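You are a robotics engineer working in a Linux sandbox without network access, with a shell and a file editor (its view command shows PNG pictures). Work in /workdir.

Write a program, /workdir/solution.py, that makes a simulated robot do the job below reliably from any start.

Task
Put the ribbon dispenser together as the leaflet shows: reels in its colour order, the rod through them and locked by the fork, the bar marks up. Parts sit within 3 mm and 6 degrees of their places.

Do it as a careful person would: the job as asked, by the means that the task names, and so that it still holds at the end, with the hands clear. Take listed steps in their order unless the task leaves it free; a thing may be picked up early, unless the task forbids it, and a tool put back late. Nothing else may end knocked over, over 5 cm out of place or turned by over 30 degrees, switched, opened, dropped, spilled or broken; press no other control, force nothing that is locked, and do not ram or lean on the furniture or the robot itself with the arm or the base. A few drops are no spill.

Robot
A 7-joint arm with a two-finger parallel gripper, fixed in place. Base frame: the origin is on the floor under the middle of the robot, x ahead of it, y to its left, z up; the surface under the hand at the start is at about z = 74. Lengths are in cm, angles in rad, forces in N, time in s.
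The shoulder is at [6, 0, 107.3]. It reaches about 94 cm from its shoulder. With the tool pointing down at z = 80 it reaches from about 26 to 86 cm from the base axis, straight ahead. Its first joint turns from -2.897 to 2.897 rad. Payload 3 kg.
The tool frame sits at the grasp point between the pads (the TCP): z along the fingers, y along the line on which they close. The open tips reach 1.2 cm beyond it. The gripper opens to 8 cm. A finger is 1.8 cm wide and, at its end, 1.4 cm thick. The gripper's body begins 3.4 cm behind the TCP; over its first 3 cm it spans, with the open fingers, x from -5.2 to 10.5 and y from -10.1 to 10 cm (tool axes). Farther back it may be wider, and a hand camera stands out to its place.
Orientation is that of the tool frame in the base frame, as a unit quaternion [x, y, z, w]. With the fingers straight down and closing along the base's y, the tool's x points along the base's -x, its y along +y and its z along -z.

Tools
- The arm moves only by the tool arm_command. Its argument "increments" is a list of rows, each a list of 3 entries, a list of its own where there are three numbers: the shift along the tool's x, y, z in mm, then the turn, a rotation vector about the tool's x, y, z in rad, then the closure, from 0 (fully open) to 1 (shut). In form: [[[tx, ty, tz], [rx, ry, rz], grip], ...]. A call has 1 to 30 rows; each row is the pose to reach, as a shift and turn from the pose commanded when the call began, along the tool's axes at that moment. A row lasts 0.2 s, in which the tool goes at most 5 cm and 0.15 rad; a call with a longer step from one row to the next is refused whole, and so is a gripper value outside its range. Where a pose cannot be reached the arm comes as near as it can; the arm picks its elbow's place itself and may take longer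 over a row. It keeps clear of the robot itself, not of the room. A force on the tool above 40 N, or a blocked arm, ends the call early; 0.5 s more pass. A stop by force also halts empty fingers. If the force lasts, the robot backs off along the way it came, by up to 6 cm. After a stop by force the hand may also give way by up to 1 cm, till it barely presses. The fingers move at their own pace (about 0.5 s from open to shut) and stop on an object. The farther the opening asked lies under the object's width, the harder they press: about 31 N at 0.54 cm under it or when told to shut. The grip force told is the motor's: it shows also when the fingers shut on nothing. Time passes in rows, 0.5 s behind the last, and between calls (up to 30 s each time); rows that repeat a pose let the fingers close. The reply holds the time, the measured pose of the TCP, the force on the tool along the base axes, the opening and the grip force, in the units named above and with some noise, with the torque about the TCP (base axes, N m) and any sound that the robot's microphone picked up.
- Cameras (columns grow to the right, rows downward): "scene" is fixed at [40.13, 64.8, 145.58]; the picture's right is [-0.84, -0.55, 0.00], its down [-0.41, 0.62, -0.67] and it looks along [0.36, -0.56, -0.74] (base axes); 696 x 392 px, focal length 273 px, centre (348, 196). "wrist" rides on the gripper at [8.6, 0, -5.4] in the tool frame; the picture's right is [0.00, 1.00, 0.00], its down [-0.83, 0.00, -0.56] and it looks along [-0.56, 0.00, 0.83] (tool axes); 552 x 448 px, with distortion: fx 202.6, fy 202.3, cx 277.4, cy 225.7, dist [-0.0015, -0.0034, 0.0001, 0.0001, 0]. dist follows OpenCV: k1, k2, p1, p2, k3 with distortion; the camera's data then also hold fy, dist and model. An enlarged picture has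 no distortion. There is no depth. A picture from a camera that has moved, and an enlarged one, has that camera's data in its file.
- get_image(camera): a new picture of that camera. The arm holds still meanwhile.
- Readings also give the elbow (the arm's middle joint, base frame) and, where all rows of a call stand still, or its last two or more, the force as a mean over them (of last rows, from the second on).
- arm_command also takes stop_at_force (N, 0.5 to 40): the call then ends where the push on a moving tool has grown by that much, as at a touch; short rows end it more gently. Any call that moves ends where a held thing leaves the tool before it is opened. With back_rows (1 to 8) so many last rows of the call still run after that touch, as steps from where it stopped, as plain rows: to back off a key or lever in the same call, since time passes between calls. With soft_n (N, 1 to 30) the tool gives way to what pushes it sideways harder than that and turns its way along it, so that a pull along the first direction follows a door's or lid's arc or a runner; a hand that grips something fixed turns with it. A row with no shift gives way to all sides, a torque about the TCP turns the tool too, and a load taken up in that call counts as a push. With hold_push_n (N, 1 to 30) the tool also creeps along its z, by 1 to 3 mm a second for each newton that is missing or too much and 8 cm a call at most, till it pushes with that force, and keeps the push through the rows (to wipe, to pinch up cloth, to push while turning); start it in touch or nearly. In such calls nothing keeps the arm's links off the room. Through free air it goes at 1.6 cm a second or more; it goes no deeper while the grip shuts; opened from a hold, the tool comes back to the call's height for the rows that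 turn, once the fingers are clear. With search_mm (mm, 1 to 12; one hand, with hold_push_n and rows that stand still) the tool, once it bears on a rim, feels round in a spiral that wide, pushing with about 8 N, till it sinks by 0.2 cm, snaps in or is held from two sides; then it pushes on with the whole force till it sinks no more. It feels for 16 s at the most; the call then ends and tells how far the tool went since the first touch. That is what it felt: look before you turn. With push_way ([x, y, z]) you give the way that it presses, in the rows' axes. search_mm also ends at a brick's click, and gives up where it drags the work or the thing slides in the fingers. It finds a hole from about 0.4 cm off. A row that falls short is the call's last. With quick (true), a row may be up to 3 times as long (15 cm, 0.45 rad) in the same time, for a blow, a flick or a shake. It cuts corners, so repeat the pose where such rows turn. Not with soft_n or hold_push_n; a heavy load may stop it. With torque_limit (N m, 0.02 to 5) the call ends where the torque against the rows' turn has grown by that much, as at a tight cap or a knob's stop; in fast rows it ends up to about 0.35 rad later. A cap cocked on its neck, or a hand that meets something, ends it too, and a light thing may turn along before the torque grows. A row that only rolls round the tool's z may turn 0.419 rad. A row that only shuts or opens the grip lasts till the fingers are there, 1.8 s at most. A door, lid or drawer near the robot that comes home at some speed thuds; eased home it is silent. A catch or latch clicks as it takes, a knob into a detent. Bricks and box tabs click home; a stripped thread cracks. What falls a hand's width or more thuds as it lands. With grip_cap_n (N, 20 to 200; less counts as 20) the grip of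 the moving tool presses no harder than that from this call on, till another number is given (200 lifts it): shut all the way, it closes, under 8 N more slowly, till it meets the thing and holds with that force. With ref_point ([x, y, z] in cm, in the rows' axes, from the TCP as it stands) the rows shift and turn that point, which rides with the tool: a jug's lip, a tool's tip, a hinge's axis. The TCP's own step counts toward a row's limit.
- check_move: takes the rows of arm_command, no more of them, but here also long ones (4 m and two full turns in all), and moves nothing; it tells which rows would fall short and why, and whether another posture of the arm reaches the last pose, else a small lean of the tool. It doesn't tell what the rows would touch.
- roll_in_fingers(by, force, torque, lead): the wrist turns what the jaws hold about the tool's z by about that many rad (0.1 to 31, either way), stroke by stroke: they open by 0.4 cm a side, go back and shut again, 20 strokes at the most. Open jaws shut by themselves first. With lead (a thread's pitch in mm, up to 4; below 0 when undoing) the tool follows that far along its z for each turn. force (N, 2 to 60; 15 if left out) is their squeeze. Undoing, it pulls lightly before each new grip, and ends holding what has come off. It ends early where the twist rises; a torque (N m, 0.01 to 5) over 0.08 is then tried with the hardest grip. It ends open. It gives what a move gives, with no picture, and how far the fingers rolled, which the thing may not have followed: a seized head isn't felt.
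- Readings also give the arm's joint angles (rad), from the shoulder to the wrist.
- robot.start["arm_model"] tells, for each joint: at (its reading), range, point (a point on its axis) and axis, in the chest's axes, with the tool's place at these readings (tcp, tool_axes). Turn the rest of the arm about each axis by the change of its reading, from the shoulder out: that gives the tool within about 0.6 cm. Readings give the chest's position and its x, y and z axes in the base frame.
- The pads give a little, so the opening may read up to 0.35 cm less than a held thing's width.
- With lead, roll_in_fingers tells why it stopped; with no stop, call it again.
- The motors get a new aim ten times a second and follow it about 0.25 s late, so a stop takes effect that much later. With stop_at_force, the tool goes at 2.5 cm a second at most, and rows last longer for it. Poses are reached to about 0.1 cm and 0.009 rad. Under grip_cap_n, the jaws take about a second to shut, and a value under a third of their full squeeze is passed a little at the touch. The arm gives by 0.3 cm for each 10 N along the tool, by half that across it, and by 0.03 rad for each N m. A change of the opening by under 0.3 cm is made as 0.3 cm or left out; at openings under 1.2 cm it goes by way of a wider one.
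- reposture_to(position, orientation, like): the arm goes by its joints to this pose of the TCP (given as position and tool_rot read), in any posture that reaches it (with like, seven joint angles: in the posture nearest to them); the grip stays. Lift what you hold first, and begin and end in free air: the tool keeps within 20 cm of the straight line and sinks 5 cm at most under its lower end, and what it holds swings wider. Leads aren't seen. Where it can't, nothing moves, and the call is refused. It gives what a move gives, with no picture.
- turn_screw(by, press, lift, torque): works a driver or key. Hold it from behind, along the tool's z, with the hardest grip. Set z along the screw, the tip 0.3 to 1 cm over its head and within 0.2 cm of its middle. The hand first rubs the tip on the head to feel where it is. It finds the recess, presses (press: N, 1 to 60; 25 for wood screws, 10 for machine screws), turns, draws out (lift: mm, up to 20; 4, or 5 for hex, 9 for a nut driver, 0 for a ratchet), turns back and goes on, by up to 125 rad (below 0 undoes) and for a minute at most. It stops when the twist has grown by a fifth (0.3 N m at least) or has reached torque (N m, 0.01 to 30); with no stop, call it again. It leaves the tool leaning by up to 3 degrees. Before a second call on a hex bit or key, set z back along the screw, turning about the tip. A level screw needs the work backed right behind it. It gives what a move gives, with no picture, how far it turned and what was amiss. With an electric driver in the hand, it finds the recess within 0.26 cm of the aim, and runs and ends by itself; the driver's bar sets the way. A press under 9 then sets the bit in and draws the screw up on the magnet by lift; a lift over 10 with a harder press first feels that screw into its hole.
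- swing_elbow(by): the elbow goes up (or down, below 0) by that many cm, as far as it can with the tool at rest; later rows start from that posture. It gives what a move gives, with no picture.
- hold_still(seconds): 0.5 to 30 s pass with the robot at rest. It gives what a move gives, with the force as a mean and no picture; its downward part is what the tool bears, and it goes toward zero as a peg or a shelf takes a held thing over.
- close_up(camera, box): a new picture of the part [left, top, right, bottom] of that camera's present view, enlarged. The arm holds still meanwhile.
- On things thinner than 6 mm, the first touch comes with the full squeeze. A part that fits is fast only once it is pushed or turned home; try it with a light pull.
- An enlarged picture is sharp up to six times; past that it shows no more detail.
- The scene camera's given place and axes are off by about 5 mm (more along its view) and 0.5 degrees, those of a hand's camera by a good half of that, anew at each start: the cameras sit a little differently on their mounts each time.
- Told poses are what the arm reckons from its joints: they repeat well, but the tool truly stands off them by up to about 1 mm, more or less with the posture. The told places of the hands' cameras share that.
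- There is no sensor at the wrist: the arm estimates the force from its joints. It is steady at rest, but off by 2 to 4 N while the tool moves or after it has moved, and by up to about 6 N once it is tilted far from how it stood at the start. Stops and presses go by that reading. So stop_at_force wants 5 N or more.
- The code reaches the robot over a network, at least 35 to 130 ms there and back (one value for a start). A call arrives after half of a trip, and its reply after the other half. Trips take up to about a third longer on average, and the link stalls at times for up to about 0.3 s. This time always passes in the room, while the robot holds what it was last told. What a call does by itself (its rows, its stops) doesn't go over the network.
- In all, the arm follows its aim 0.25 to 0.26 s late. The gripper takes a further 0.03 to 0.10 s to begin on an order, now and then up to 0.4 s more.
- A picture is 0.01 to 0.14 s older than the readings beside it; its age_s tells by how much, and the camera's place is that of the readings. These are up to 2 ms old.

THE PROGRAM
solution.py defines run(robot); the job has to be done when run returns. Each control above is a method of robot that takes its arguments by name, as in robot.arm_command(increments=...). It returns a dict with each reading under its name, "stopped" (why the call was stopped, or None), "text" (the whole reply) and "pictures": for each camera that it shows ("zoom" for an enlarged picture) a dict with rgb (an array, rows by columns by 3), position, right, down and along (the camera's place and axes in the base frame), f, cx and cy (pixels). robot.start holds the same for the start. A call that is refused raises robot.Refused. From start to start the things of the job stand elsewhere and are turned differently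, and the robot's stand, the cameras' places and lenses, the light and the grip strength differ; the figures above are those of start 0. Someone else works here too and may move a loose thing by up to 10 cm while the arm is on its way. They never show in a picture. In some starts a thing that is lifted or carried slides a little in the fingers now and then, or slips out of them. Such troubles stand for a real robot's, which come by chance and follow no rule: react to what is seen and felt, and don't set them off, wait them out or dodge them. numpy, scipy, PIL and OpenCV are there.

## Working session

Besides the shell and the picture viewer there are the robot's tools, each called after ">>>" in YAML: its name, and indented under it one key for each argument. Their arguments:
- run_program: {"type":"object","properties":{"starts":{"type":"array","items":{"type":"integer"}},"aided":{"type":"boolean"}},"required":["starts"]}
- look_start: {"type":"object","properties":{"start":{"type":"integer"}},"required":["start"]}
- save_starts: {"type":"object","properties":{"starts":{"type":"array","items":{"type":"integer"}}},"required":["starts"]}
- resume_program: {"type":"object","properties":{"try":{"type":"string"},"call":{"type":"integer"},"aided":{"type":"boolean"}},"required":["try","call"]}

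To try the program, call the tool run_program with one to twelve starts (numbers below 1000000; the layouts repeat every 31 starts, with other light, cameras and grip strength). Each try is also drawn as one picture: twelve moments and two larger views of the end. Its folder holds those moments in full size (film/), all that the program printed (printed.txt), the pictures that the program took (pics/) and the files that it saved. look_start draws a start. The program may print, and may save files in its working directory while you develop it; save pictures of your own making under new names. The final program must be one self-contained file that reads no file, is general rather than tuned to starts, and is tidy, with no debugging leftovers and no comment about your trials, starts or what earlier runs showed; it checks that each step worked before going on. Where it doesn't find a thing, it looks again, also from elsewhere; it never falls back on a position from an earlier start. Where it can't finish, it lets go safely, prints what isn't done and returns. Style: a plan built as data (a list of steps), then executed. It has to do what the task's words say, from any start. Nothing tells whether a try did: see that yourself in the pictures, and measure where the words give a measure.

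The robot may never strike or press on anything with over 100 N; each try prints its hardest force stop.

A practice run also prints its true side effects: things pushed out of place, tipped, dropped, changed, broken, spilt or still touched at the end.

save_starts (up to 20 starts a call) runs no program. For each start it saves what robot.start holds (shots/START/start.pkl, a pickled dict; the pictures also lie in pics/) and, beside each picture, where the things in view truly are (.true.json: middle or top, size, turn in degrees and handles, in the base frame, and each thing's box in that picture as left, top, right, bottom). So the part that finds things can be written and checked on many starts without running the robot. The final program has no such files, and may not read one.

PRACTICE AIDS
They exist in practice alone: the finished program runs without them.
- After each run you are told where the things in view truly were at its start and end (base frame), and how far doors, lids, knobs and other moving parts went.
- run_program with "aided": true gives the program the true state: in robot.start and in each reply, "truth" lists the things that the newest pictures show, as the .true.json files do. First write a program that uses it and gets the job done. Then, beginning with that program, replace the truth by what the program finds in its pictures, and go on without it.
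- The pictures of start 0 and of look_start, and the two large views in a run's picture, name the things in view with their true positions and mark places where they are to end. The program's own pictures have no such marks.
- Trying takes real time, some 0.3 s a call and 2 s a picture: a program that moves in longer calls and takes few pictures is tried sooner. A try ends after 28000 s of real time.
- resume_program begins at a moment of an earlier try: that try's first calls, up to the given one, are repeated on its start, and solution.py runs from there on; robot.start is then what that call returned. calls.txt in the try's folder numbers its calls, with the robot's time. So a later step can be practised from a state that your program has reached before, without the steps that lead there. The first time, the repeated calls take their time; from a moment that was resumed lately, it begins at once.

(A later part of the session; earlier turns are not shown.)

```bash
cd /workdir && cat src/90_work.py
```

```text
# ---------------------------------------------------------------------------------- working

class Fitter:
    """Does the steps of the plan.

    A step returns True once it has seen that its aim is met; till then it does one thing
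    toward it at each call."""

    def __init__(self, robot):
        self.world = World()
        self.arm = Arm(robot, self.world)
        self.camera = Camera(robot, self.arm)
        self.lookout = Lookout(self.world, self.arm, self.camera)
        self.planner = Planner(self.world, self.arm)
        self.parts = []      # the things that are to be fitted, in the leaflet's order
        self.grip = None     # how the held thing was taken
        self.pushed = []     # a part for each time it was pushed since it was last taken

    def survey(self):
        things = [thing for thing in self.world.things.values() if thing.kind]
        self.lookout.overview()
        self.lookout.take_stock([thing for thing in things if thing.kind.level])
        self.lookout.calibrate()
        self.lookout.take_stock([thing for thing in things if thing.kind is not DISPENSER])
        return True

    def read_leaflet(self):
        for name, seat in build_seats(self.lookout.read_order()).items():
            self.world[name].seat = seat
            self.parts.append(self.world[name])
        return True

    def make_room(self):
        """Turns the dispenser if the rod or the hand could not get to it as it stands."""
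        arm, dispenser = self.arm, self.world["dispenser"]
        if any(part.host for part in self.parts) or self.planner.has_room(self.parts):
            return True
        views = self.lookout.find(dispenser)
        (hover, hold, *path), joints = self.planner.to_swivel(self.parts)
        arm.open(4)
        arm.travel(hover, joints)
        self.lookout.confirm(dispenser, views)
        if arm.feel(hold):
            arm.open(0)
            arm.follow([raised(pose, 0.2) for pose in along_path([hold, *path], 0.8)] + path[-1:])
            arm.open(4)
            dispenser.pose = arm.pose @ inverse(hold) @ dispenser.pose
        arm.line(raised(arm.pose, HOVER))
        self.lookout.find(dispenser)
        return False

    def install(self, part):
        """Brings a part to its seat."""
        world, planner = self.world, self.planner
        if part.host and self._is_locked(part):
            return True
        if world.held:
            self._carry_on(world.held is part)
            return False
        views = self._inspect(part)
        (out, aside, _), presses = world.misses(part), self.pushed.count(part)
        guided = world.is_guided(part, 0.7, 4.5) and out < max(part.seat.releases) + 1.5
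        sunk = out < (0.25 if presses else 0.15)
        if guided and sunk and (aside < 0.2 or part.kind in REELS.values()):
            part.ride_on(world["dispenser"])
            return True
        if guided and not sunk and presses < 2:
            self._press(part)
        elif self._is_locked(part):
            raise Trouble(f"the {part.name} is out of its place, and locked there")
        elif move := planner.to_seat(part):
            self._take(part, views, *move[:2])
            self._insert(move[2])
        elif move := planner.to_table(part):
            self._take(part, views, *move[:2])
            self._set_down(move[2])
        else:
            self._slide(part, views)
        return False

    def centre(self, reel):
        """Moves a reel along the rod to the middle of its cradle."""
        arm, dispenser = self.arm, self.world["dispenser"]
        views = self._inspect(reel)
        if not self.world.is_guided(reel, 0.8, 6) or self.world.misses(reel)[0] > 0.4:
            raise Trouble(f"the {reel.name} is not on the rod")
        axis = dispenser.pose[:3, 0]
        offset = ((dispenser.pose @ reel.seat.pose)[:3, 3] - reel.centre) @ axis
        if abs(offset) < min(0.15 + 0.03 * self.pushed.count(reel), 0.27):
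            reel.ride_on(dispenser)
            return True
        self.pushed.append(reel)
        move = self.planner.to_seat(reel)
        if move is None:
            raise Trouble(f"there is no way to get at the {reel.name}")
        self._grasp(reel, views, *move[:2])
        middle = shift(*(((dispenser.pose @ reel.seat.pose)[:3, 3] - reel.centre) @ axis * axis))
        arm.feel(raised(middle @ arm.pose, 0.08), 12)
        self._withdraw(move[1])
        return False

    def finish(self):
        """Lets go of what the hand holds, and takes the hand away."""
        arm, world = self.arm, self.world
        if world.held:
            with suppress(Trouble):
                self._carry_on(False)
        if world.held:
            arm.feel(raised(arm.pose, world.table_top - arm.pose[2, 3]), 5)
            self._withdraw(Stance([], arm.opening + 1, Z, 0))
        if world.hub is not None:
            self.lookout.stand_off(world.hub, 40, heading(world.hub))
        return True

    # Ways of handling a part

    def _inspect(self, part):
        """Finds a part, and gives the pictures."""
        dispenser = self.world["dispenser"]
        if dispenser.pose is None:
            self.lookout.find(dispenser)
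        part.ride_on(None)
        views = self.lookout.find(part)
        if dispenser.pose is None:
            raise Trouble("the dispenser is no longer where it was")
        return views

    def _is_locked(self, part):
        """Whether the rod goes through a part, or the fork holds it."""
        locks = [self.world["rod"], self.world["fork"]]
        return any(lock.host for lock in locks if self.parts.index(lock) > self.parts.index(part))

    def _grasp(self, part, views, grip, stance):
        arm, world, planned = self.arm, self.world, part.pose
        arm.open(stance.opening)
        arm.travel(stance.path[0], stance.joints)
        self.lookout.confirm(part, views)
        wanted = part.pose @ inverse(planned) @ stance.tool
        tool = raised(wanted, max(0, stance.tool[2, 3] + 0.08 - stance.room - wanted[2, 3]))
        arrived = arm.line(shift(*(HOVER * stance.out)) @ tool) and arm.feel(tool)
        if arrived:
            arm.open(0)
        if not arrived or abs(arm.opening + 0.05 - grip.width) > 0.33:
            self._withdraw(stance)
            raise Trouble(f"the fingers didn't close on the {part.name}")
        world.held, self.grip = part, grip
        world.grip = inverse(tool) @ wanted @ inverse(grip.tool)

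    def _take(self, part, views, grip, stance):
        """Grasps a part and lifts it; if it sticks in its seat, it is drawn out of that first."""
        arm = self.arm
        part.not_by.append(stance.tool)
        self._grasp(part, views, grip, stance)
        self.pushed = [other for other in self.pushed if other is not part]
        tool, path = arm.pose, [arm.pose]
        if part.kind is ROD and self.world.is_guided(part, 2.5, 12):
            frame = self.world["dispenser"].pose
            hole = moved(frame, (np.mean(THIN_WALL), 0, AXIS_HEIGHT))
            level = nudged(tool, np.r_[0, 0, 0, np.cross(part.pose[:3, 0], frame[:3, 0])], hole)
            length = part.seat.entry + 1 - self.world.misses(part)[0]
            path += [level, shift(*(length * frame[:3, 0])) @ level]
        for pose in (*path[1:], raised(path[-1], HOVER)):
            if not arm.feel(pose, 9, care=(HOVER - 1, HOVER - 0.5)):
                arm.feel(raised(arm.pose, tool[2, 3] - arm.pose[2, 3]))
                self._withdraw(stance)
                raise Trouble(f"the {part.name} is caught")
        part.not_by.clear()

    def _withdraw(self, stance):
        if self.world.held:
            self.world.release(self.arm.pose)
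        self.arm.open(stance.opening)
        self.arm.line(shift(*(HOVER * stance.out)) @ self.arm.pose, speed=8)

    def _carry_on(self, to_seat):
        """Goes on with a thing that is in the hand already: to its seat, or else to the table."""
        thing = self.world.held
        to_seat = to_seat and self.grip.seats
        self.grip = Grip(inverse(self.world.grip), self.grip.width, 0, False)
        if to_seat and (stance := self.planner.on_to_seat(thing, self.grip)):
            self._insert(stance)
        else:
            self._set_down(self.planner.on_to_table(thing, self.grip))

    def _set_down(self, stance):
        arm = self.arm
        arm.travel(stance.path[0], stance.joints)
        arm.feel(raised(stance.tool, -1.0), 5, care=(0, 1.5))
        self._withdraw(stance)

    def _insert(self, stance):
        arm, world, dispenser = self.arm, self.world, self.world["dispenser"]
        part, seat = world.held, world.held.seat
        _, over, outside, inside = (inverse(dispenser.pose) @ pose @ inverse(self.grip.tool)
                                    for pose in stance.path)
        release = (inside[:3, 3] - seat.pose[:3, 3]) @ seat.way

        def tool(pose, wiggles=0):
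            return dispenser.pose @ nudged(pose @ inverse(world.grip), wiggles * seat.wiggle)

        def is_in():
            part.pose = arm.pose @ world.grip
            return world.misses(part)[0] < max(seat.releases) + 0.5

        arm.travel(stance.path[0], stance.joints)
        view = self.camera.take()
        self.lookout.check_grip(view)
        self.lookout.check_dispenser(view)
        slid, turned = apart(inverse(world.grip), self.grip.tool)
        if slid > 0.4 or turned > 8:
            raise Trouble(f"the {part.name} has slid in the fingers")
        arm.line(tool(over), tool(outside), speed=10)
        view = self.camera.enlarge(np.vstack([moved(dispenser.pose @ pose, part.shape.corners)
                                              for pose in (outside, seat.pose)]))
        self.lookout.check_grip(view, 0.6)
        if seat.way[2]:
            align(dispenser, [view], world.known(dispenser), 0.03 * LEVEL, 0.24)
        beyond = 0.2 * (release == 0)
        rim = seat.entry - release + beyond
        for wiggles in (0, 1, -1, 2, -2):
            arm.line(tool(outside, wiggles), speed=8)
            arm.feel(tool(shift(*(-beyond * seat.way)) @ inside, wiggles), care=(rim - 1.8, rim))
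            if not is_in() and seat.way[2]:
                arm.feel_round(-seat.way)
            if is_in():
                return self._withdraw(stance)
            arm.line(tool(outside, wiggles), speed=8)
        arm.line(tool(over), speed=8)
        raise Trouble(f"the {part.name} doesn't go in")

    def _press(self, part):
        arm, dispenser = self.arm, self.world["dispenser"]
        force = 20 if part in self.pushed else 8
        self.pushed.append(part)
        (hover, start, home), joints = self.planner.to_press(part)
        arm.travel(hover, joints)
        arm.open(0)
        self.lookout.check_dispenser(self.camera.take())
        beyond = shift(*(-0.04 * force * dispenser.pose[:3, :3] @ part.seat.way)) @ home
        if arm.feel(start):
            arm.feel(beyond, force, care=(0, 1.5))
            part.pose = shift(*(arm.pose - home)[:3, 3]) @ dispenser.pose @ part.seat.pose
        arm.line(start, hover, speed=8)

    def _slide(self, thing, views):
        """Draws a thing along under the fingertips."""
        arm = self.arm
        (hover, start, end), joints = self.planner.to_slide(thing)
        arm.open(0)
        arm.travel(hover, joints)
        self.lookout.confirm(thing, views)
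        if not arm.feel(raised(start, -0.5), 5, care=(0, 1.2)):
            first, slide = arm.pose, (end - start)[:3, 3]
            way = list(along_path([first, shift(*slide) @ first], 0.6))
            arm.follow(way[:1] * 2 + way, hold_push_n=5, push_way=(-first[2, :3]).tolist())
            thing.pose = shift(*(arm.pose - first)[:2, 3]) @ thing.pose
        arm.line(raised(arm.pose, HOVER), speed=8)


TRIES = 20   # how often a step is called before it is given up
ROUNDS = 3   # how often the plan is gone through, checking what is done and doing what is not


def execute(steps):
    """Does the steps in turn; gives those that are left undone."""
    for number, (words, step, *arguments) in enumerate(steps):
        told = set()
        for _ in range(TRIES):
            try:
                if step(*arguments):
                    break
            except Trouble as trouble:
                if str(trouble) not in told:
                    print(f"{words}: {trouble}")
                told.add(str(trouble))
        else:
            return steps[number:]
    return []


def run(robot):
    fitter = Fitter(robot)
    undone = execute([("look over the table", fitter.survey),
                      ("read the leaflet", fitter.read_leaflet)])
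    if undone:
        undone.append(("put the dispenser together",))
    else:
        reels = [part for part in fitter.parts if part.kind in REELS.values()]
        plan = [("make room round the dispenser", fitter.make_room),
                *((f"fit the {part.name}", fitter.install, part) for part in fitter.parts),
                *((f"centre the {reel.name}", fitter.centre, reel) for reel in reels)]
        for _ in range(ROUNDS):
            undone = execute(plan)
            if not undone:
                break
    undone += execute([("take the hand away", fitter.finish)])
    print("Not done: " + "; ".join(step[0] for step in undone) if undone else "Done.")
```

```bash
cd /workdir && cat src/70_look.py; sed -n 128,145p src/30_world.py
```

```text
# ---------------------------------------------------------------------------------- looking

GLIMPSED, SEEN, PLAIN = 0.015, 0.11, 0.33  # how well a thing fits: from afar, near by, past doubt


class Lookout:
    """Takes the camera where it is needed, and keeps the world up to date with what it sees."""

    def __init__(self, world, arm, camera):
        self.world, self.arm, self.camera = world, arm, camera
        self.overviews = [camera.first]
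        self.rounds = 0

    def stand_off(self, target, distance, yaw, aim=20.0, tilt=0.0, unlike=()):
        """Puts the camera at a distance from a point, looking along about this yaw.

        The point then lies aim degrees from the tool's axis, and is seen from another side
        than in the views that it is to be unlike."""
        def stray(choice):
            return abs(choice[0]) + 1.5 * choice[1] + 2 * choice[2] + 6 * choice[3]

        choices = itertools.product(range(-160, 181, 20), (0, 15), (0, 15, 30), (0, 6, 12))
        for veer, slant, lean, back in sorted(choices, key=stray):
            sight = turn("y", -min(aim + slant, 45))[:3, 2] * (distance + back)
            tool = tool_down(target, yaw + veer, tilt + lean) @ shift(*(-sight - MOUNT[:3, 3]))
            ray = unit(target - (tool @ MOUNT)[:3, 3])
            if all(ray @ unit(target - view.eye[:3, 3]) < 0.9 for view in unlike) \
                    and self.arm.hand_room(tool) > 1.5:
                joints = self.arm.posture(tool)
                if joints is not None:
                    self.arm.travel(tool, joints)
                    if self.arm.opening < 7 and not self.world.held:
                        self.arm.open(8)
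                    return
        raise Trouble("there is no place to look from")

    # The table as a whole

    def overview(self):
        """Looks over as much of the table as the arm can reach, each time from other places."""
        world = self.world
        distance, reach, turned = [(38, 62, 0), (32, 66, 12), (34, 50, 6)][self.rounds % 3]
        targets = [moved(turn("z", bearing), (reach, 0, world.table_top))
                   for bearing in np.arange(-180, 180, 24) + turned]
        views = [] if self.rounds else self.overviews
        while True:
            if not self.rounds:
                self.map_table()
            targets.sort(key=lambda point: (not world.on_table(point, 8),
                                            np.linalg.norm(point - self.arm.pose[:3, 3])))
            if not world.on_table(targets[0], 8):
                break
            target = targets.pop(0)
            with suppress(Trouble):
                self.stand_off(target, distance, heading(target), aim=25)
                views.append(self.camera.take())
        self.overviews, self.rounds = views, self.rounds + 1

    def map_table(self):
        """Sets the table, and the walls at its right end and its back."""
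        world = self.world
        frame, (front, right), (back, left) = TableMap(self.overviews, world.table_top).rectangle()
        frame = raised(frame, world.table_top)
        world.add(Thing("table", Shape([box((front, back), (right, left), (-4, 0))]), frame))
        walls = [box((-60, back), (right - 30, right - 0.7), (-74, 150)),
                 box((back, back + 30), (right, left + 60), (-74, 150))]
        world.add(Thing("walls", Shape(walls), frame, berth=0.3))
        world.hub = moved(frame, (45, max(0, right + 45), 0))

    def map_clutter(self):
        """Takes whatever else stands on the table for a tall block."""
        world = self.world
        world.things.pop("clutter", None)
        table = TableMap(self.overviews, world.table_top)
        points = table.points[table.seen & ~table.shows("wood") & world.on_table(table.points, 1)]
        strange = np.any([view.at(view.open_pixels & ~account_for(view, world)[0],
                                  view.project(points)[0], False) for view in self.overviews], axis=0)
        for thing in world.known():
            strange &= thing.gap(points + 0.3 * Z) > 1
        blocks = [prism(2, (0, 23), outline, "ink") for outline in table.patches(points[strange])]
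        if blocks:
            world.add(Thing("clutter", Shape(blocks), shift(z=world.table_top)))

    def take_stock(self, things):
        """Finds these things in the overviews, the large ones first."""
        for thing in things:
            thing.pose = None
        large = [thing for thing in things if thing.kind.level]
        for thing in large:
            self.locate(thing, self.overviews, GLIMPSED)
        if large:
            self.map_clutter()
        for thing in things:
            if thing not in large:
                self.locate(thing, self.overviews, GLIMPSED)

    def calibrate(self):
        """Learns how the camera sits, from slanted pictures of the dispenser."""
        dispenser, views = self.world["dispenser"], []
        self.find(dispenser)
        for yaw, tilt, aim in [(-90, 25, 15), (0, -20, 42), (90, 25, 15), (180, -20, 42)]:
            self.stand_off(dispenser.centre, 21, heading(dispenser.centre) + yaw, aim, tilt)
            views.append(self.camera.enlarge(moved(dispenser.pose, dispenser.shape.corners)))
        self.camera.offset = np.mean(self.camera.offsets, axis=0)
        if calibrate(self.camera, dispenser, views) < 0.45:
            self.camera.error = SAME
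            raise Trouble("the pictures of the dispenser don't agree")
        self.camera.doubt = 0.12
        self.world.table_top = dispenser.pose[2, 3]
        self.map_table()

    def read_order(self):
        """The colours of the reels in the leaflet's view from above, from the fork's end on."""
        leaflet = self.world["leaflet"]
        for yaw in (0, -25, 25):
            while leaflet.pose is None:
                self.find(leaflet)
            drawing = moved(leaflet.pose @ PLAN_VIEW, rectangle(18, 14, 0))
            self.stand_off(drawing.mean(0), 34, heading(leaflet.pose[:3, 1]) + yaw, aim=35, tilt=15)
            views = [self.camera.take(), self.camera.enlarge(drawing)]
            if self.fit(leaflet, views, 1.0) > SEEN:
                bands = [stations(np.array([x, -1.5, 0]), np.array([x, 1.5, 0]), 0.2)
                         for x in REEL_PLACES]
                seen = [views[1].colours_at(moved(leaflet.pose @ PLAN_VIEW, band)) for band in bands]
                order = [colour for band in seen for colour in RIBBONS
                         if np.mean(band == COLOURS.index(colour)) > 0.6]
                if len(set(order)) == len(REEL_PLACES):
                    return order
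        raise Trouble("the leaflet can't be read")

    # Single things

    def fit(self, thing, views, reach=0.6, looseness=1.0):
        """Aligns a thing with some pictures; tells how well it fits, from 0 to 1.

        Its twins are tried too, and it is rather taken to lie flat or in its seat than nearly so."""
        world, kind, seat, trials = self.world, thing.kind, thing.seat, []
        others, start = world.known(thing), world.laid_flat(thing)[0] if kind.level else thing.pose

        def attempt(pose, spread, favour=1.0, axes=np.eye(3)):
            thing.pose = pose
            align(thing, views, others, spread, reach, axes)
            edges = align(thing, views, others, spread, 0.7 * reach, axes)
            merit = (edges.met - 0.3 * edges.due) * colour_match(thing, views, others).share ** 3
            if kind is BAR:
                merit *= 1 + 0.7 * marks_match(thing, views, others)
            trials.append((favour * merit, edges, thing.pose))

        for twin in kind.twins:
            attempt(start @ twin, LEVEL if kind.level else looseness * LOOSE)
            flat, distance = world.laid_flat(thing)
            if distance < 1 and not kind.level:
                attempt(flat, 0.2 * LEVEL, 1.3)
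        for thing.pose in [trial[2] for trial in trials] + [start]:
            if world.is_guided(thing, 1.3, 10):
                frame, favour = world["dispenser"].pose, 2.5 if kind is ROD else 1.4
                for out in (world.misses(thing)[0], 0):
                    attempt(frame @ seat.drawn_out(out), seat.spread, favour, frame[:3, :3])
                break
        _, edges, thing.pose = max(trials, key=lambda trial: trial[0])
        return self.quality(thing, views, edges)

    def adjust(self, thing, views):
        """Aligns a thing whose pose is nearly right; tells how its edges are met."""
        spread = LEVEL if thing.kind.level or self.world.laid_flat(thing)[1] < 0.04 else LOOSE
        return align(thing, views, self.world.known(thing), 0.15 * spread, 0.4)

    def quality(self, thing, views, edges):
        colours = colour_match(thing, views, self.world.known(thing))
        fit = (colours.due > 2) * edges.share ** 2 * colours.share ** 3
        return fit * self.world.plausibility(thing)

    def locate(self, thing, views, least=SEEN):
        """Searches some pictures for a thing; its pose is None if they don't show it."""
        best = 0.0, None
        for pose, looseness, likelihood in self._candidates(thing, views):
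            if likelihood > best[0]:
                thing.pose = pose
                quality = self.fit(thing, views, 0.8, looseness)
                if quality > (SEEN if likelihood > 1 else least) and likelihood * quality > best[0]:
                    best = likelihood * quality, thing.pose
            if best[0] > PLAIN:
                break
        thing.pose = best[1]
        return thing.pose is not None

    def _candidates(self, thing, views):
        """Poses that a thing may have, each with how loosely it is known and how likely it is."""
        world, board, last = self.world, self.world["board"], thing.pose
        if last is not None:
            yield last, 0.3, 1.0
        elif thing.kind is DIVIDER and board.pose is not None:
            for rank, slot in enumerate(board.pose @ slot for slot in BOARD_SLOTS):
                if all(other.gap(slot[None, :3, 3]) > 0.8 for other in world.known(thing, board)):
                    yield slot, 0.03, 100 * 0.4 ** rank
        search = Search(thing, views, world)
        if thing.kind is LEAFLET:
            table = world["table"]
            (front, right, _), (back, left, _) = table.shape.low, table.shape.high
            guesses = [[table.pose @ shift(x, y, 0) @ turn("z", -90)
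                        for x in np.arange(front + 20, back - 10, 1.5)
                        for y in np.arange(right + 15, left - 15, 2.0)]]
        else:
            guesses = [search.guesses(spot, rest)
                       for spot in search.spots() for rest in thing.kind.rests]
        found = sorted(map(search.best, guesses), key=lambda result: -result[0])
        found = [(score, pose) for score, pose in found if score > 0 and all(
            np.linalg.norm(moved(pose, thing.shape.centre) - place) > 2 for place in thing.not_at)]
        yield from ((pose, 0.3, 0.95 * (score / found[0][0]) ** 2) for score, pose in found)

    def close_views(self, thing):
        """Two pictures from near a thing, from two sides."""
        centre, views = thing.centre, []
        sides = [heading(centre) + side for side in (-45, 45)]
        facing = heading(-self.arm.pose[:3, 0])
        for yaw in sorted(sides, key=lambda side: abs((side - facing + 180) % 360 - 180)):
            self.stand_off(centre, min(14 + 0.8 * thing.shape.radius, 30), yaw, 25, unlike=views)
            views.append(self.camera.take())
        return views

    def review(self, views, near):
        """Checks the loose things near another one against new pictures, and corrects them."""
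        for thing in self.world.known(near):
            if thing.host is None and thing.gap(near.centre[None])[0] < 14:
                others = self.world.known(thing)
                colours = colour_match(thing, views, others)
                if colours.due > 0.15 * len(views) * thing.shape.radius ** 2 and colours.share < 0.5:
                    self.locate(thing, views)
                elif colours.share > 0.5:
                    self.adjust(thing, views)

    def find(self, thing):
        """Gets a thing's exact pose from close by; searches for it if it is not where it was."""
        world = self.world
        for _ in range(8):
            if thing.pose is None:
                self.overview()
                self.take_stock([each for each in world.things.values()
                                 if each.kind and each.host is None and each is not world.held
                                 and (each.kind.tell == thing.kind.tell or self._is_gone(each))])
                continue
            centre, views = thing.centre, self.close_views(thing)
            self.review(views, thing)
            if not self.locate(thing, views, SEEN if self.camera.doubt < 0.2 else GLIMPSED):
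                thing.not_at.append(centre)
            elif np.linalg.norm(thing.centre - centre) < 3:
                thing.not_at.clear()
                return views
        thing.not_at.clear()
        raise Trouble(f"the {thing.name} is not to be found")

    def confirm(self, thing, views):
        """Looks closely from where the hand is, to see that a thing is still as views show it."""
        others, start = self.world.known(thing), thing.pose
        view = self.camera.enlarge(moved(thing.pose, 1.15 * thing.shape.corners))
        self.adjust(thing, [view, *views])
        if self.quality(thing, [view], support(thing, [view], others)) < 0.7 * SEEN:
            thing.pose = start
            raise Trouble(f"the {thing.name} is no longer where it was")

    def check_grip(self, view, looseness=1.0):
        """Corrects the held thing's pose in the hand by a picture."""
        thing, tool, views = self.world.held, view.tool, [view.with_load()]
        thing.pose = tool @ self.world.grip
        spread = IN_HAND.clip(0, np.repeat([1, 2 / thing.shape.radius ** 2], 3))
        edges = align(thing, views, [], looseness * spread, 0.8 * looseness, tool[:3, :3])
        if self.quality(thing, views, edges) < SEEN:
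            raise Trouble(f"the {thing.name} doesn't lie in the hand as it should")
        self.world.grip = inverse(tool) @ thing.pose

    def check_dispenser(self, view):
        """Corrects the dispenser's pose by a picture, and finds it anew if it has been moved."""
        dispenser = self.world["dispenser"]
        start = dispenser.pose
        if self.quality(dispenser, [view], self.adjust(dispenser, [view])) > PLAIN:
            return
        if not self.locate(dispenser, [view], SEEN / 2):
            dispenser.pose = start
        elif np.dot(apart(start, dispenser.pose), (1, 0.2)) < 1:
            return
        self.find(dispenser)
        raise Trouble("the dispenser is no longer where it was")

    def _is_gone(self, thing):
        if thing.pose is None:
            return True
        colours = colour_match(thing, self.overviews, self.world.known(thing))
        return colours.due > 2 and colours.share < (0.85 if thing.kind.level else 0.55)



    def plausibility(self, thing):
        """Over 1 for a part in its seat; under 1 in the table or leaflet, or by the clutter."""
        if thing.kind.level:
            return 1.0
        if self.is_guided(thing, 0.5, 5):
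            return 1.8
        points = moved(thing.pose, thing.shape.probes)
        gaps = {each.name: each.gap(points).min() for each in self.placed()
                if each.name in ("leaflet", "clutter")}
        sunk = max(0, self.depth(points).max(), *(-gap - 1 for gap in gaps.values()))
        return (0.5 if gaps.get("clutter", 4) < 4 else 1) / (1 + (sunk / 0.7) ** 4)

    def gap(self, points, radii=0.0, skip=()):
        """The least room that these points or balls have, up to 3 cm."""
        low, high = points.min(0), points.max(0)
        room = 3.0
        for thing in self.placed(skip):
```

```bash
cd /workdir && cat hook.py ed.py dv.py lg.sh; sed -n '/^def hand_shape/,/^def hand_probes/p' src/20_shapes.py; sed -n '/^def divider_shape/,/^def reel_shape/p' src/20_shapes.py; ls runs | tail -5
```

```text
import pickle,time,traceback,os
_run=run
def run(robot):
    np.set_printoptions(precision=2,suppress=True,linewidth=200)
    f=open('log.txt','w'); S=dict(n=0,t=0,truth=[],F=None); snaps=[]; T0=time.time()
    def log(*a): print('%4d %5.0f'%(S['n'],S['t']),*a,file=f,flush=True)
    class Proxy:
        start=robot.start; Refused=robot.Refused
        def __getattr__(s,name):
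            def call(**k):
                r=getattr(robot,name)(**k); S['n']+=1; S['t']=r.get('time_s',S['t'])
                if name in('get_image','close_up'):
                    T=r.get('truth') or []; S['truth']=T['things'] if isinstance(T,dict) else T
                    F=S['F']; W=F.world; r['pictures']['zoom' if name=='close_up' else 'wrist']['n']=S['n']
                    snaps.append(dict(n=S['n'],opening=F.arm.opening,pose=F.arm.pose,joints=F.arm.joints,held=W.held and W.held.name,grip=W.grip,error=F.camera.error,offset=F.camera.offset,wood=F.camera.wood,poses={t.name:t.pose for t in W.things.values() if t.kind},hosts=[t.name for t in W.things.values() if t.host],truth=S['truth'],pic={k:v for k,v in r['pictures']['zoom' if name=='close_up' else 'wrist'].items() if k!='rgb'}))
                if r.get('stopped'): log('     stopped:',r['stopped'][:90],r['position'],r['ft_force'])
                return r
            return call
    def err(t,pose=None):
        pose=t.pose if pose is None else pose
        if pose is None: return 'None'
        key={'divi':'divider','disp':'n disp'}.get(t.name[:4],'n reel' if 'reel' in t.name else t.name)
        c=moved(pose,t.shape.centre); cand=[x for x in S['truth'] if key in x['name']]
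        if not cand: return str(c)
        x=min(cand,key=lambda x:np.linalg.norm(c-x['centre'])); return '%s err%s'%(c,c-x['centre'])
    def wrap(cls,name,after=None,before=None):
        g=getattr(cls,name)
        def w(s,*a,**k):
            if before and (m:=before(s,*a,**k)): log(m)
            try: r=g(s,*a,**k)
            except Trouble as e:
                if not hasattr(e,'seen'): log('!!',name,e); e.seen=1
                raise
            if after:
                m=after(s,r,*a,**k)
                if m: log(m)
            return r
        setattr(cls,name,w)
    def st(x): t=x.tool; return '%.0f/%.0f r%.2f'%(np.degrees(np.arcsin(-t[2,0])),np.degrees(np.arcsin(t[2,1])),x.room)
    def q(s,r,t,v,e): S['q']='q%.2f(e%.2f)'%(r,e.share); S.setdefault('qs',[]).append((round(r,2),round(e.share,2)))
    def loc(s,r,t,v,*a):
        qs=S.pop('qs',[]); b='q%.2f(e%.2f)/%d'%(*max(qs or [(0,0)]),len(qs)); S['b']=b
        return None if r else '  not located %s %s in %s'%(t.name,b,[x.picture.get('n') for x in v][:3])
    wrap(Lookout,'quality',q)
    wrap(Lookout,'find',lambda s,r,t:'  find %s %s %s %s'%(t.name,err(t),S.get('fb'),[x.picture.get('n') for x in r]))
    wrap(Lookout,'review',before=lambda s,*a:S.update(fb=S['b']))
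    wrap(Lookout,'close_views',lambda s,r,t:S.update(qs=[]))
    wrap(Lookout,'locate',loc)
    wrap(Lookout,'confirm',lambda s,r,t,v:'  confirm %s %s'%(err(t),S['q']))
    def g(s,r,v,*a):
        d=step_between(inverse(S['F'].grip.tool),s.world.grip); return '  grip %s %s %s %s'%(d[:3],np.degrees(d[3:]).round(1),S['q'],err(s.world.held).split('err')[-1])
    wrap(Lookout,'check_grip',g)
    wrap(Lookout,'check_dispenser',lambda s,r,*a:'  disp %s yaw %.2f %s'%(s.world['dispenser'].pose[:3,3],heading(s.world['dispenser'].pose[:3,0]),S['q']))
    wrap(Lookout,'calibrate',lambda s,r:'calibrated %s table %.2f'%(step_between(SAME,s.camera.error)*(1,1,1,57,57,57),s.world.table_top))
    wrap(Lookout,'take_stock',lambda s,r,t:'stock, missing %s'%[x.name for x in t if x.pose is None])
    wrap(Lookout,'read_order',lambda s,r:'order %s'%r)
    def mis(s,t):
        r=s.world.misses(t); return '  misses %s %s'%(np.array(r),(inverse(s.world['dispenser'].pose)@t.pose)[:3,3]-t.seat.pose[:3,3]) if r[1]<3 else None
    wrap(Fitter,'_inspect',lambda s,r,t:mis(s,t))
    wrap(Fitter,'install',before=lambda s,t:'INSTALL '+t.name)
    wrap(Arm,'feel_round',lambda s,r,w:'  felt round %s %s'%(s.reply['position'],s.reply['text'][:200].replace('\n',' ')),lambda s,w:'  feel round %s'%s.reply['position'])
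    wrap(Fitter,'_take',lambda s,r,*a,**k:'  took %.2f'%s.arm.opening,lambda s,t,v,g,x,**k:'  take w%.2f c%.1f %s'%(g.width,g.cost,st(x)))
    wrap(Fitter,'_insert',before=lambda s,x:'  insert '+st(x))
    wrap(Fitter,'_set_down',before=lambda s,x:'  set down %s %s'%(st(x),x.tool[:3,3]))
    wrap(Fitter,'centre',before=lambda s,t:'CENTRE '+t.name)
    for n in('_press','_slide','make_room','finish','survey'): wrap(Fitter,n,before=lambda s,*a,n=n:'  '+n)
    if 'extra' in globals(): extra(S,log,wrap)
    init=Fitter.__init__
    def keep(s,r): S['F']=s; init(s,r)
    Fitter.__init__=keep
    try: _run(Proxy())
    except Exception: log(traceback.format_exc()); print(traceback.format_exc()[-600:])
    W=S['F'].world
    try:
        T=robot.get_image(camera='wrist').get('truth') or []; T=T['things'] if isinstance(T,dict) else T
        T2=robot.get_image(camera='scene').get('truth') or []; T2=T2['things'] if isinstance(T2,dict) else T2
        T=T+T2
        if T:
            D=[x for x in T if x['name']=='ribbon dispenser'][0]; fr=shift(*D['centre'])@turn('z',D['yaw'])@shift(*-DISPENSER.shape.centre)
            if fr[:3,0]@W['dispenser'].pose[:3,0]<0: fr=shift(*D['centre'])@turn('z',D['yaw']+180)@shift(*-DISPENSER.shape.centre)
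            out=[]
            for p in S['F'].parts:
                key={'divi':'divider'}.get(p.name[:4],'n reel' if 'reel' in p.name else p.name); c=moved(fr@p.seat.pose,p.shape.centre)
                d=min([np.linalg.norm(c-x['centre']) for x in T if key in x['name']] or [-1]); out.append('%s %.2f'%(p.name[:3],d))
            print('END',', '.join(out)); log('END',', '.join(out))
    except Exception: print(traceback.format_exc()[-300:])
    pickle.dump(dict(snaps=snaps,world={T.name:(T.pose,None if T.kind else [s.corners for s in T.shape.solids]) for T in W.things.values()}),open('snaps.pkl','wb'))
    print('calls',S['n'],'pictures',len(snaps),'robot s',round(S['t']),'real s',round(time.time()-T0))
"""ed(path)(old,new) edits in place"""
import glob
def ed(prefix):
    p=glob.glob(f'/workdir/src/{prefix}*')[0]
    def rep(a,b):
        s=open(p).read(); assert s.count(a)==1,(p,s.count(a),a); open(p,'w').write(s.replace(a,b))
    def block(first,upto,b):
        s=open(p).read(); assert s.count(first)==1,(p,s.count(first),first); i=s.index(first); j=s.index(upto,i+1) if upto else len(s); open(p,'w').write(s[:i]+b+s[j:])
    rep.block=block
    return rep
"""offline helpers on collected data"""
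import sys,pickle,glob,time,cv2,numpy as np
sys.path.insert(0,'/workdir')
import prog as P
from prog import *
from dev import show
np.set_printoptions(precision=3,suppress=True,linewidth=200)
STARTS=[0,1,3,4,6,7,10,11,12,13,14,19]
PAL=np.array([(200,158,102),(90,40,20),(90,120,140),(255,255,255),(100,100,100),(0,0,0),(0,0,0),(255,0,0),(255,130,190),(255,255,0),(0,200,0),(0,60,255),(150,0,220),(128,128,128),(0,90,90)],np.uint8)
class Data:
    def __init__(s,n):
        d=pickle.load(open(glob.glob(f'/workdir/runs/01[01]_start{n}/data.pkl')[0],'rb')); s.start=d['start']; s.truth=d['truth']; s.log=d['log']
        s.world=World(); s.arm=Arm(s,s.world); s.cam=Camera(s,s.arm); s.views=[]
        for tag,pic,op,pose,meas,q in s.log:
            v=View(pic,s.cam,op); v.tag=tag; v.cmd=pose; v.meas=meas; s.views.append(v)
    def tagged(s,*t): return [v for v in s.views if any(v.tag==x or (x.endswith('*') and v.tag.startswith(x[:-1])) for x in t)]
    def true(s,n): return [t for t in s.truth if n in t['name']]
def overlay(view,things,scale=1,crop=None,others=()):
    im=cv2.resize(view.rgb,None,fx=scale,fy=scale,interpolation=cv2.INTER_CUBIC); pts=[]
    for t in things:
        e=Edges.seen(t,view,[o for o in list(things)+list(others) if o is not t],.1); uv=(view.project(e.points)[0]+.5)*scale-.5; pts.append(uv)
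        for u in uv: cv2.circle(im,(int(round(u[0]*16)),int(round(u[1]*16))),12,(0,255,255),-1,cv2.LINE_AA,4)
    if crop:
        c=(view.project(things[0].centre)[0]*scale).astype(int); x=int(np.clip(c[0]-crop//2,0,max(0,im.shape[1]-crop))); y=int(np.clip(c[1]-crop//2,0,max(0,im.shape[0]-crop))); im=im[y:y+crop,x:x+crop]
    return im
def grid(z):
    a=np.arange(-110,130,1.); return np.dstack([*np.meshgrid(a,a),np.full((len(a),)*2,z)])
def calibrated(n):
    d=Data(n); d.cam.offset,d.cam.error,d.D=pickle.load(open('/workdir/cal.pkl','rb'))[n]; d.cam.doubt=0.15; return d
def true_pose(t,shape):
    p=shift(*t['centre'])@turn('z',t['yaw'])
    if t['tilt']==90: p=p@turn('y',90)
    return p@shift(*-shape.centre)
def balanced(v):
    wood=table_colour(v.rgb); cast=v.camera.wood; b=1.0 if wood is None else wood[:2].sum()/cast[:2].sum()
    return cv2.GaussianBlur(np.float32(v.rgb),(0,0),0.6)*WOOD_RGB/cast/b
def tune(factory,p,cases,steps=(.2,.1,.05),spread=LEVEL):
    """cases: list of [pose, views, others]; coordinate ascent on edges met"""
    def score(p,realign=False):
        sh=factory(**p); tot=0
        for c in cases:
            T=Thing('',sh,c[0])
            if realign: align(T,c[1],c[2],spread,.3); c[0]=T.pose
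            e=Edges.joined([Edges.seen(T,v,c[2],.2) for v in c[1]])
            tot+=((e.strengths*np.exp(-.5*(e.offsets/np.hypot(e.blur,w)[:,None])**2)).max(1)-.1)@e.weights
        return tot
    for st in steps:
        w=st/3; best=score(p,True)
        for k in p:
            for sg in(1,-1):
                while True:
                    q=dict(p); q[k]=round(q[k]+sg*st,3); s=score(q)
                    if s<=best: break
                    best,p=s,q
        print(round(best),p)
    return p
def terr(T,truth):
    name={'divi':'divider','disp':'n disp'}.get(T.name[:4],'n reel' if 'reel' in T.name else T.name)
    c=[t for t in truth if name in t['name']]
    if T.pose is None: return 99.
    if not c: return -1.
    return min(np.linalg.norm(T.centre-t['centre']) for t in c)
def stocked(n):
    d=calibrated(n); W=d.world; d.look=L=Lookout(W,d.arm,d.cam); L.overviews=[d.cam.first]+d.tagged('over'); L.map_table(); L.take_stock([t for t in W.things.values() if t.kind]); return d
def topmap(W,s=5):
    im=np.full((170*s,130*s,3),60,np.uint8)
    for t in sorted(W.placed(),key=lambda t:t.name!='table'):
        for so in t.shape.solids:
            p=moved(t.pose,so.corners); fill_hull(im,np.c_[p[:,0]+10,110-p[:,1]]*s,(PAL[COLOURS.index(so.colour)].tolist() if so.colour else (170,140,100) if t.name=='table' else (90,90,90)))
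    cv2.circle(im,(10*s,110*s),85*s,(0,255,255),1); return im
_WORLDS=None
class FakeRobot:
    def __init__(s,start): s.start=start
def offline(n):
    """world + arm from worlds.pkl (no pictures)"""
    global _WORLDS
    _WORLDS=_WORLDS or pickle.load(open('/workdir/worlds.pkl','rb'))
    st=pickle.load(open(f'/workdir/shots/{n}/start.pkl','rb')); W=World()
    for name,(pose,solids) in _WORLDS[n].items():
        if name in W.things: W[name].pose=pose
        else: W.add(Thing(name,Shape([Solid(c,'ink' if name=='clutter' else None) for c in solids]),pose,berth=.3 if name=='walls' else 0))
    t=W['table']; W.hub=moved(t.pose,(45,max(0,t.shape.low[1]+45),0)); W.table_top=t.pose[2,3]
    return W,Arm(FakeRobot(st),W)
class Run:
    """a logged try: R=Run('012_start10'); R.at(n) -> view, with R.world set as it was then"""
    def __init__(s,name):
        s.dir=f'/workdir/runs/{name}'; d=pickle.load(open(s.dir+'/snaps.pkl','rb')); s.snaps={x['n']:x for x in d['snaps']}
        s.start=pickle.load(open('/workdir/shots/0/start.pkl','rb')); s.world=W=World()
        for name,(pose,solids) in d['world'].items():
            if name not in W.things: W.add(Thing(name,Shape([Solid(c,'ink' if name=='clutter' else None) for c in solids]),pose,berth=.3 if name=='walls' else 0))
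        t=W['table']; W.hub=moved(t.pose,(45,max(0,t.shape.low[1]+45),0)); W.table_top=t.pose[2,3]
        s.arm=Arm(s,W); s.cam=Camera(s,s.arm); s.look=Lookout(W,s.arm,s.cam); s.cam.doubt=.12; s.planner=Planner(W,s.arm)
        last=d['snaps'][-1]; s.cam.error,s.cam.offset,s.cam.wood=last['error'],last['offset'],last['wood']
    def view(s,n):
        x=s.snaps[n]; f=sorted(glob.glob(f'{s.dir}/pics/*.png'),key=lambda f:int(f.split('/')[-1].split('_')[0]))[2+list(s.snaps).index(n)]; pic=dict(x['pic'],rgb=cv2.imread(f)[...,::-1].copy())
        return View(pic,s.cam,x['opening'],[moved(x['grip'],so.corners) for so in s.world[x['held']].shape.solids] if x['held'] else [])
    def at(s,n):
        x=s.snaps[n]; W=s.world
        for k,p in x['poses'].items(): W[k].host=None; W[k].pose=p
        for k in x['hosts']: W[k].ride_on(W['dispenser'])
        W.held=x['held'] and W[x['held']]; W.grip=x['grip']; s.arm.pose=x['pose']; s.arm.opening=x['opening']; s.truth=x['truth']; s.arm.joints=x.get('joints',s.arm.joints)
        return s.view(n)
def tile(ims,cols=2,path='/tmp/a.png'):
    h=max(i.shape[0] for i in ims); w=max(i.shape[1] for i in ims); ims=[np.pad(i,((0,h-i.shape[0]),(0,w-i.shape[1]),(0,0))) for i in ims]
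    ims+=[ims[0]*0]*(-len(ims)%cols); cv2.imwrite(path,np.vstack([np.hstack(ims[k:k+cols]) for k in range(0,len(ims),cols)])[...,::-1])
def seated(W):
    for k,s in build_seats(RIBBONS[:5]).items(): W[k].seat=s
#!/bin/bash
# lg.sh run from to : log lines between two call numbers
sed 's/the force on the tool changed by as much as was asked; the commanded po/force/; s/stopped: stopped in/stop/' runs/$1/log.txt | awk -v a=$2 -v b=${3:-99999} '$1>=a && $1<=b' | cut -c1-140 | tr -s ' '
def hand_shape(opening):
    return Shape([*finger_solids(opening), BODY, *FITTINGS])


def hand_probes(opening):
def divider_shape():
    marks = [(ring(0, (0.2 * side, 0, 0.6), 0.75, 16), side * X) for side in (-1, 1)]
    return Shape([box(0.2, 3.35, 2.0, "pale")], marks, 0.2)


def rod_shape():
    profiles = [[(-11.65, 0.1), (-10.7, 0.43), (-10.4, 0.43), (-10.2, 0.22)],
                [(-10.2, 0.22), (-9.4, 0.22)], [(-9.4, 0.43), (8.87, 0.43)]]
    shaft = [lathe(0, profile, "pale", sides=16, crisp=False) for profile in profiles]
    return Shape(shaft + [lathe(0, [(8.87, 1.19), (11.68, 1.19)], "black")], grain=0.25)


def fork_shape():
    prong = np.array([(1.2, -1.04), (1.2, -2.3), (1.0, -2.6), (0.55, -2.6), (0.3, -2.2),
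                      (0.3, -1.04)])
    solids = [box(0.63, 1.18, (0.8, 2.6), "red"), box(0.2, 1.2, (-1.04, 0.8), "red")]
    return Shape(solids + [prism(0, 0.2, prong * (side, 1), "red") for side in (-1, 1)], grain=0.1)


def bar_shape():
    marks = [(ring(2, (x, 0, 0.7 * side), 0.35, 12), side * Z)
             for x in (-PEG_X, PEG_X) for side in (-1, 1)]
    return Shape([box(8.5, 0.9, 0.7, "yellow")], marks, 0.25)


def board_shape():
    solids = [box(13.5, 8.5, (0, 0.58), "slate"), box(12.5, (0.15, 8.15), (0.58, 2.05), "slate")]
    rest = np.array([(0, 0.58), (0, 2.2), (1.35, 3.15), (1.65, 2.7), (1.65, 0.58)])
    solids += [prism(0, (x - 0.65, x + 0.65), rest * (side, 1) - (6.5, 0), "slate", crisp=False)
               for x in (-6, 6) for side in (-1, 1)]
    return Shape(solids, [(rectangle((4.18, 4.82), (2.9, 5.5), 2.05), Z)], 0.6)


def tray_shape():
    ridge = np.array([(0.78, 0.6), (2.35, 1.7), (2.9, 1.2), (2.9, 0.6)])
    solids = [prism(0, 8.7, ridge * (side, 1) + (y, 0), "slate")
              for y in (-4.8, 4.8) for side in (-1, 1)]
    return Shape([box(9.5, 9.5, (0, 0.6), "slate")] + solids, grain=0.6)


# The leaflet's page leans back from its foot. Its last panel draws the dispenser from above.
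PAGE = turn("x", 60)
PLAN_VIEW = PAGE @ shift(14.95, 7.1, 0) @ np.diag([0.395, 0.395, 0, 1])


def leaflet_shape():
    def paint(points, colours):
        x, y, depth = moved(inverse(PAGE), points).T
        drawn = np.min([np.maximum(np.abs(x - a) - width, np.abs(y - b) - height)
                        for a, b, width, height in drawings], axis=0)
        colours = np.where(drawn < 0, COLOURS.index("ink"), colours)
        telling = (drawn < 0) | ((drawn > 1.3) & (drawn < 2)) | (y < 1.2)
        return np.where(telling & (depth > -0.01), colours, -1)

    drawings = [(-15.3, 18.8, 3, 1.5), (4.8, 6.6, 3.2, 1.6), (14.7, 6.7, 3.9, 2.2)]
    page = moved(PAGE, rectangle(21, (0.3, 30.3), 0))
    lines = [[(x, 1, 0), (x, 27.2, 0)] for x in (-20.1, -10.05, 0, 10.05, 20.1)]
    lines += [[(-20.1, y, 0), (20.1, y, 0)] for y in (1, 14.1, 27.2)]
    loops = [moved(PAGE, line) for line in lines]
    loops.append(moved(PLAN_VIEW, rectangle((-10.65, 9.5), (-6.7, 4.55), 0)))
    solids = [Solid(np.vstack([page, page - 0.4 * PAGE[:3, 2]]), "pale"),
              Solid(np.vstack([page - 0.2 * PAGE[:3, 2], rectangle(20, (1, 19), 0)]), "ink", False)]
    return Shape(solids, [(loop, PAGE[:3, 2]) for loop in loops], 0.8, paint, 15000)


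def finger_solids(opening):
    pad, shank = rectangle(0.9, (0, 1.5), 1.2), rectangle(1.05, (0.8, 2.65), -3.4)
    parts = [np.vstack([pad, rectangle(0.9, (0, 1.65), -0.6)]),
             np.vstack([rectangle(0.9, (0.6, 1.65), -0.6), shank])]
    return [Solid((part + Y * opening / 2) * (1, side, 1)) for part in parts for side in (-1, 1)]


def surface_points(solids, spacing):
    points = [solid.corners for solid in solids] + [solid.scatter(spacing)[0] for solid in solids]
    points += [stations(*edge[:2], spacing) for solid in solids for edge in solid.edges()]
    return np.vstack(points)


# The gripper's body; the box on one side of it, and the camera with its stalk on the other.
BODY = Solid(np.vstack([rectangle(x, 10.1, z) for x, z in ((1.3, -3.4), (2, -4.2), (3, -15))]))
FITTINGS = [box((-5.2, -2), 1.65, (-8.1, -4.5)),
            prism(1, 1.4, [(9.5, -4.9), (11, -7), (9, -8.3), (7.4, -6.2)]),
            prism(1, 0.6, [(2, -9), (2, -10.3), (8.5, -7.9), (8, -6.8)])]
FINGER_POINTS = surface_points(finger_solids(0.0)[1::2], 0.55)
PALM_POINTS = np.vstack([surface_points([BODY], 1.8), surface_points(FITTINGS, 1.0)])


@cache
def hand_shape(opening):
    return Shape([*finger_solids(opening), BODY, *FITTINGS])


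def hand_probes(opening):
    """Small balls that cover the hand, in the tool frame: their centres and radii."""
    finger = FINGER_POINTS + Y * opening / 2
    radii = np.r_[np.zeros(2 * len(finger)), np.full(len(PALM_POINTS), 0.2)]
    return np.vstack([finger, finger * (1, -1, 1), PALM_POINTS]), radii


019_start43
019_start46
019_start47
019_start49
019_start50
```

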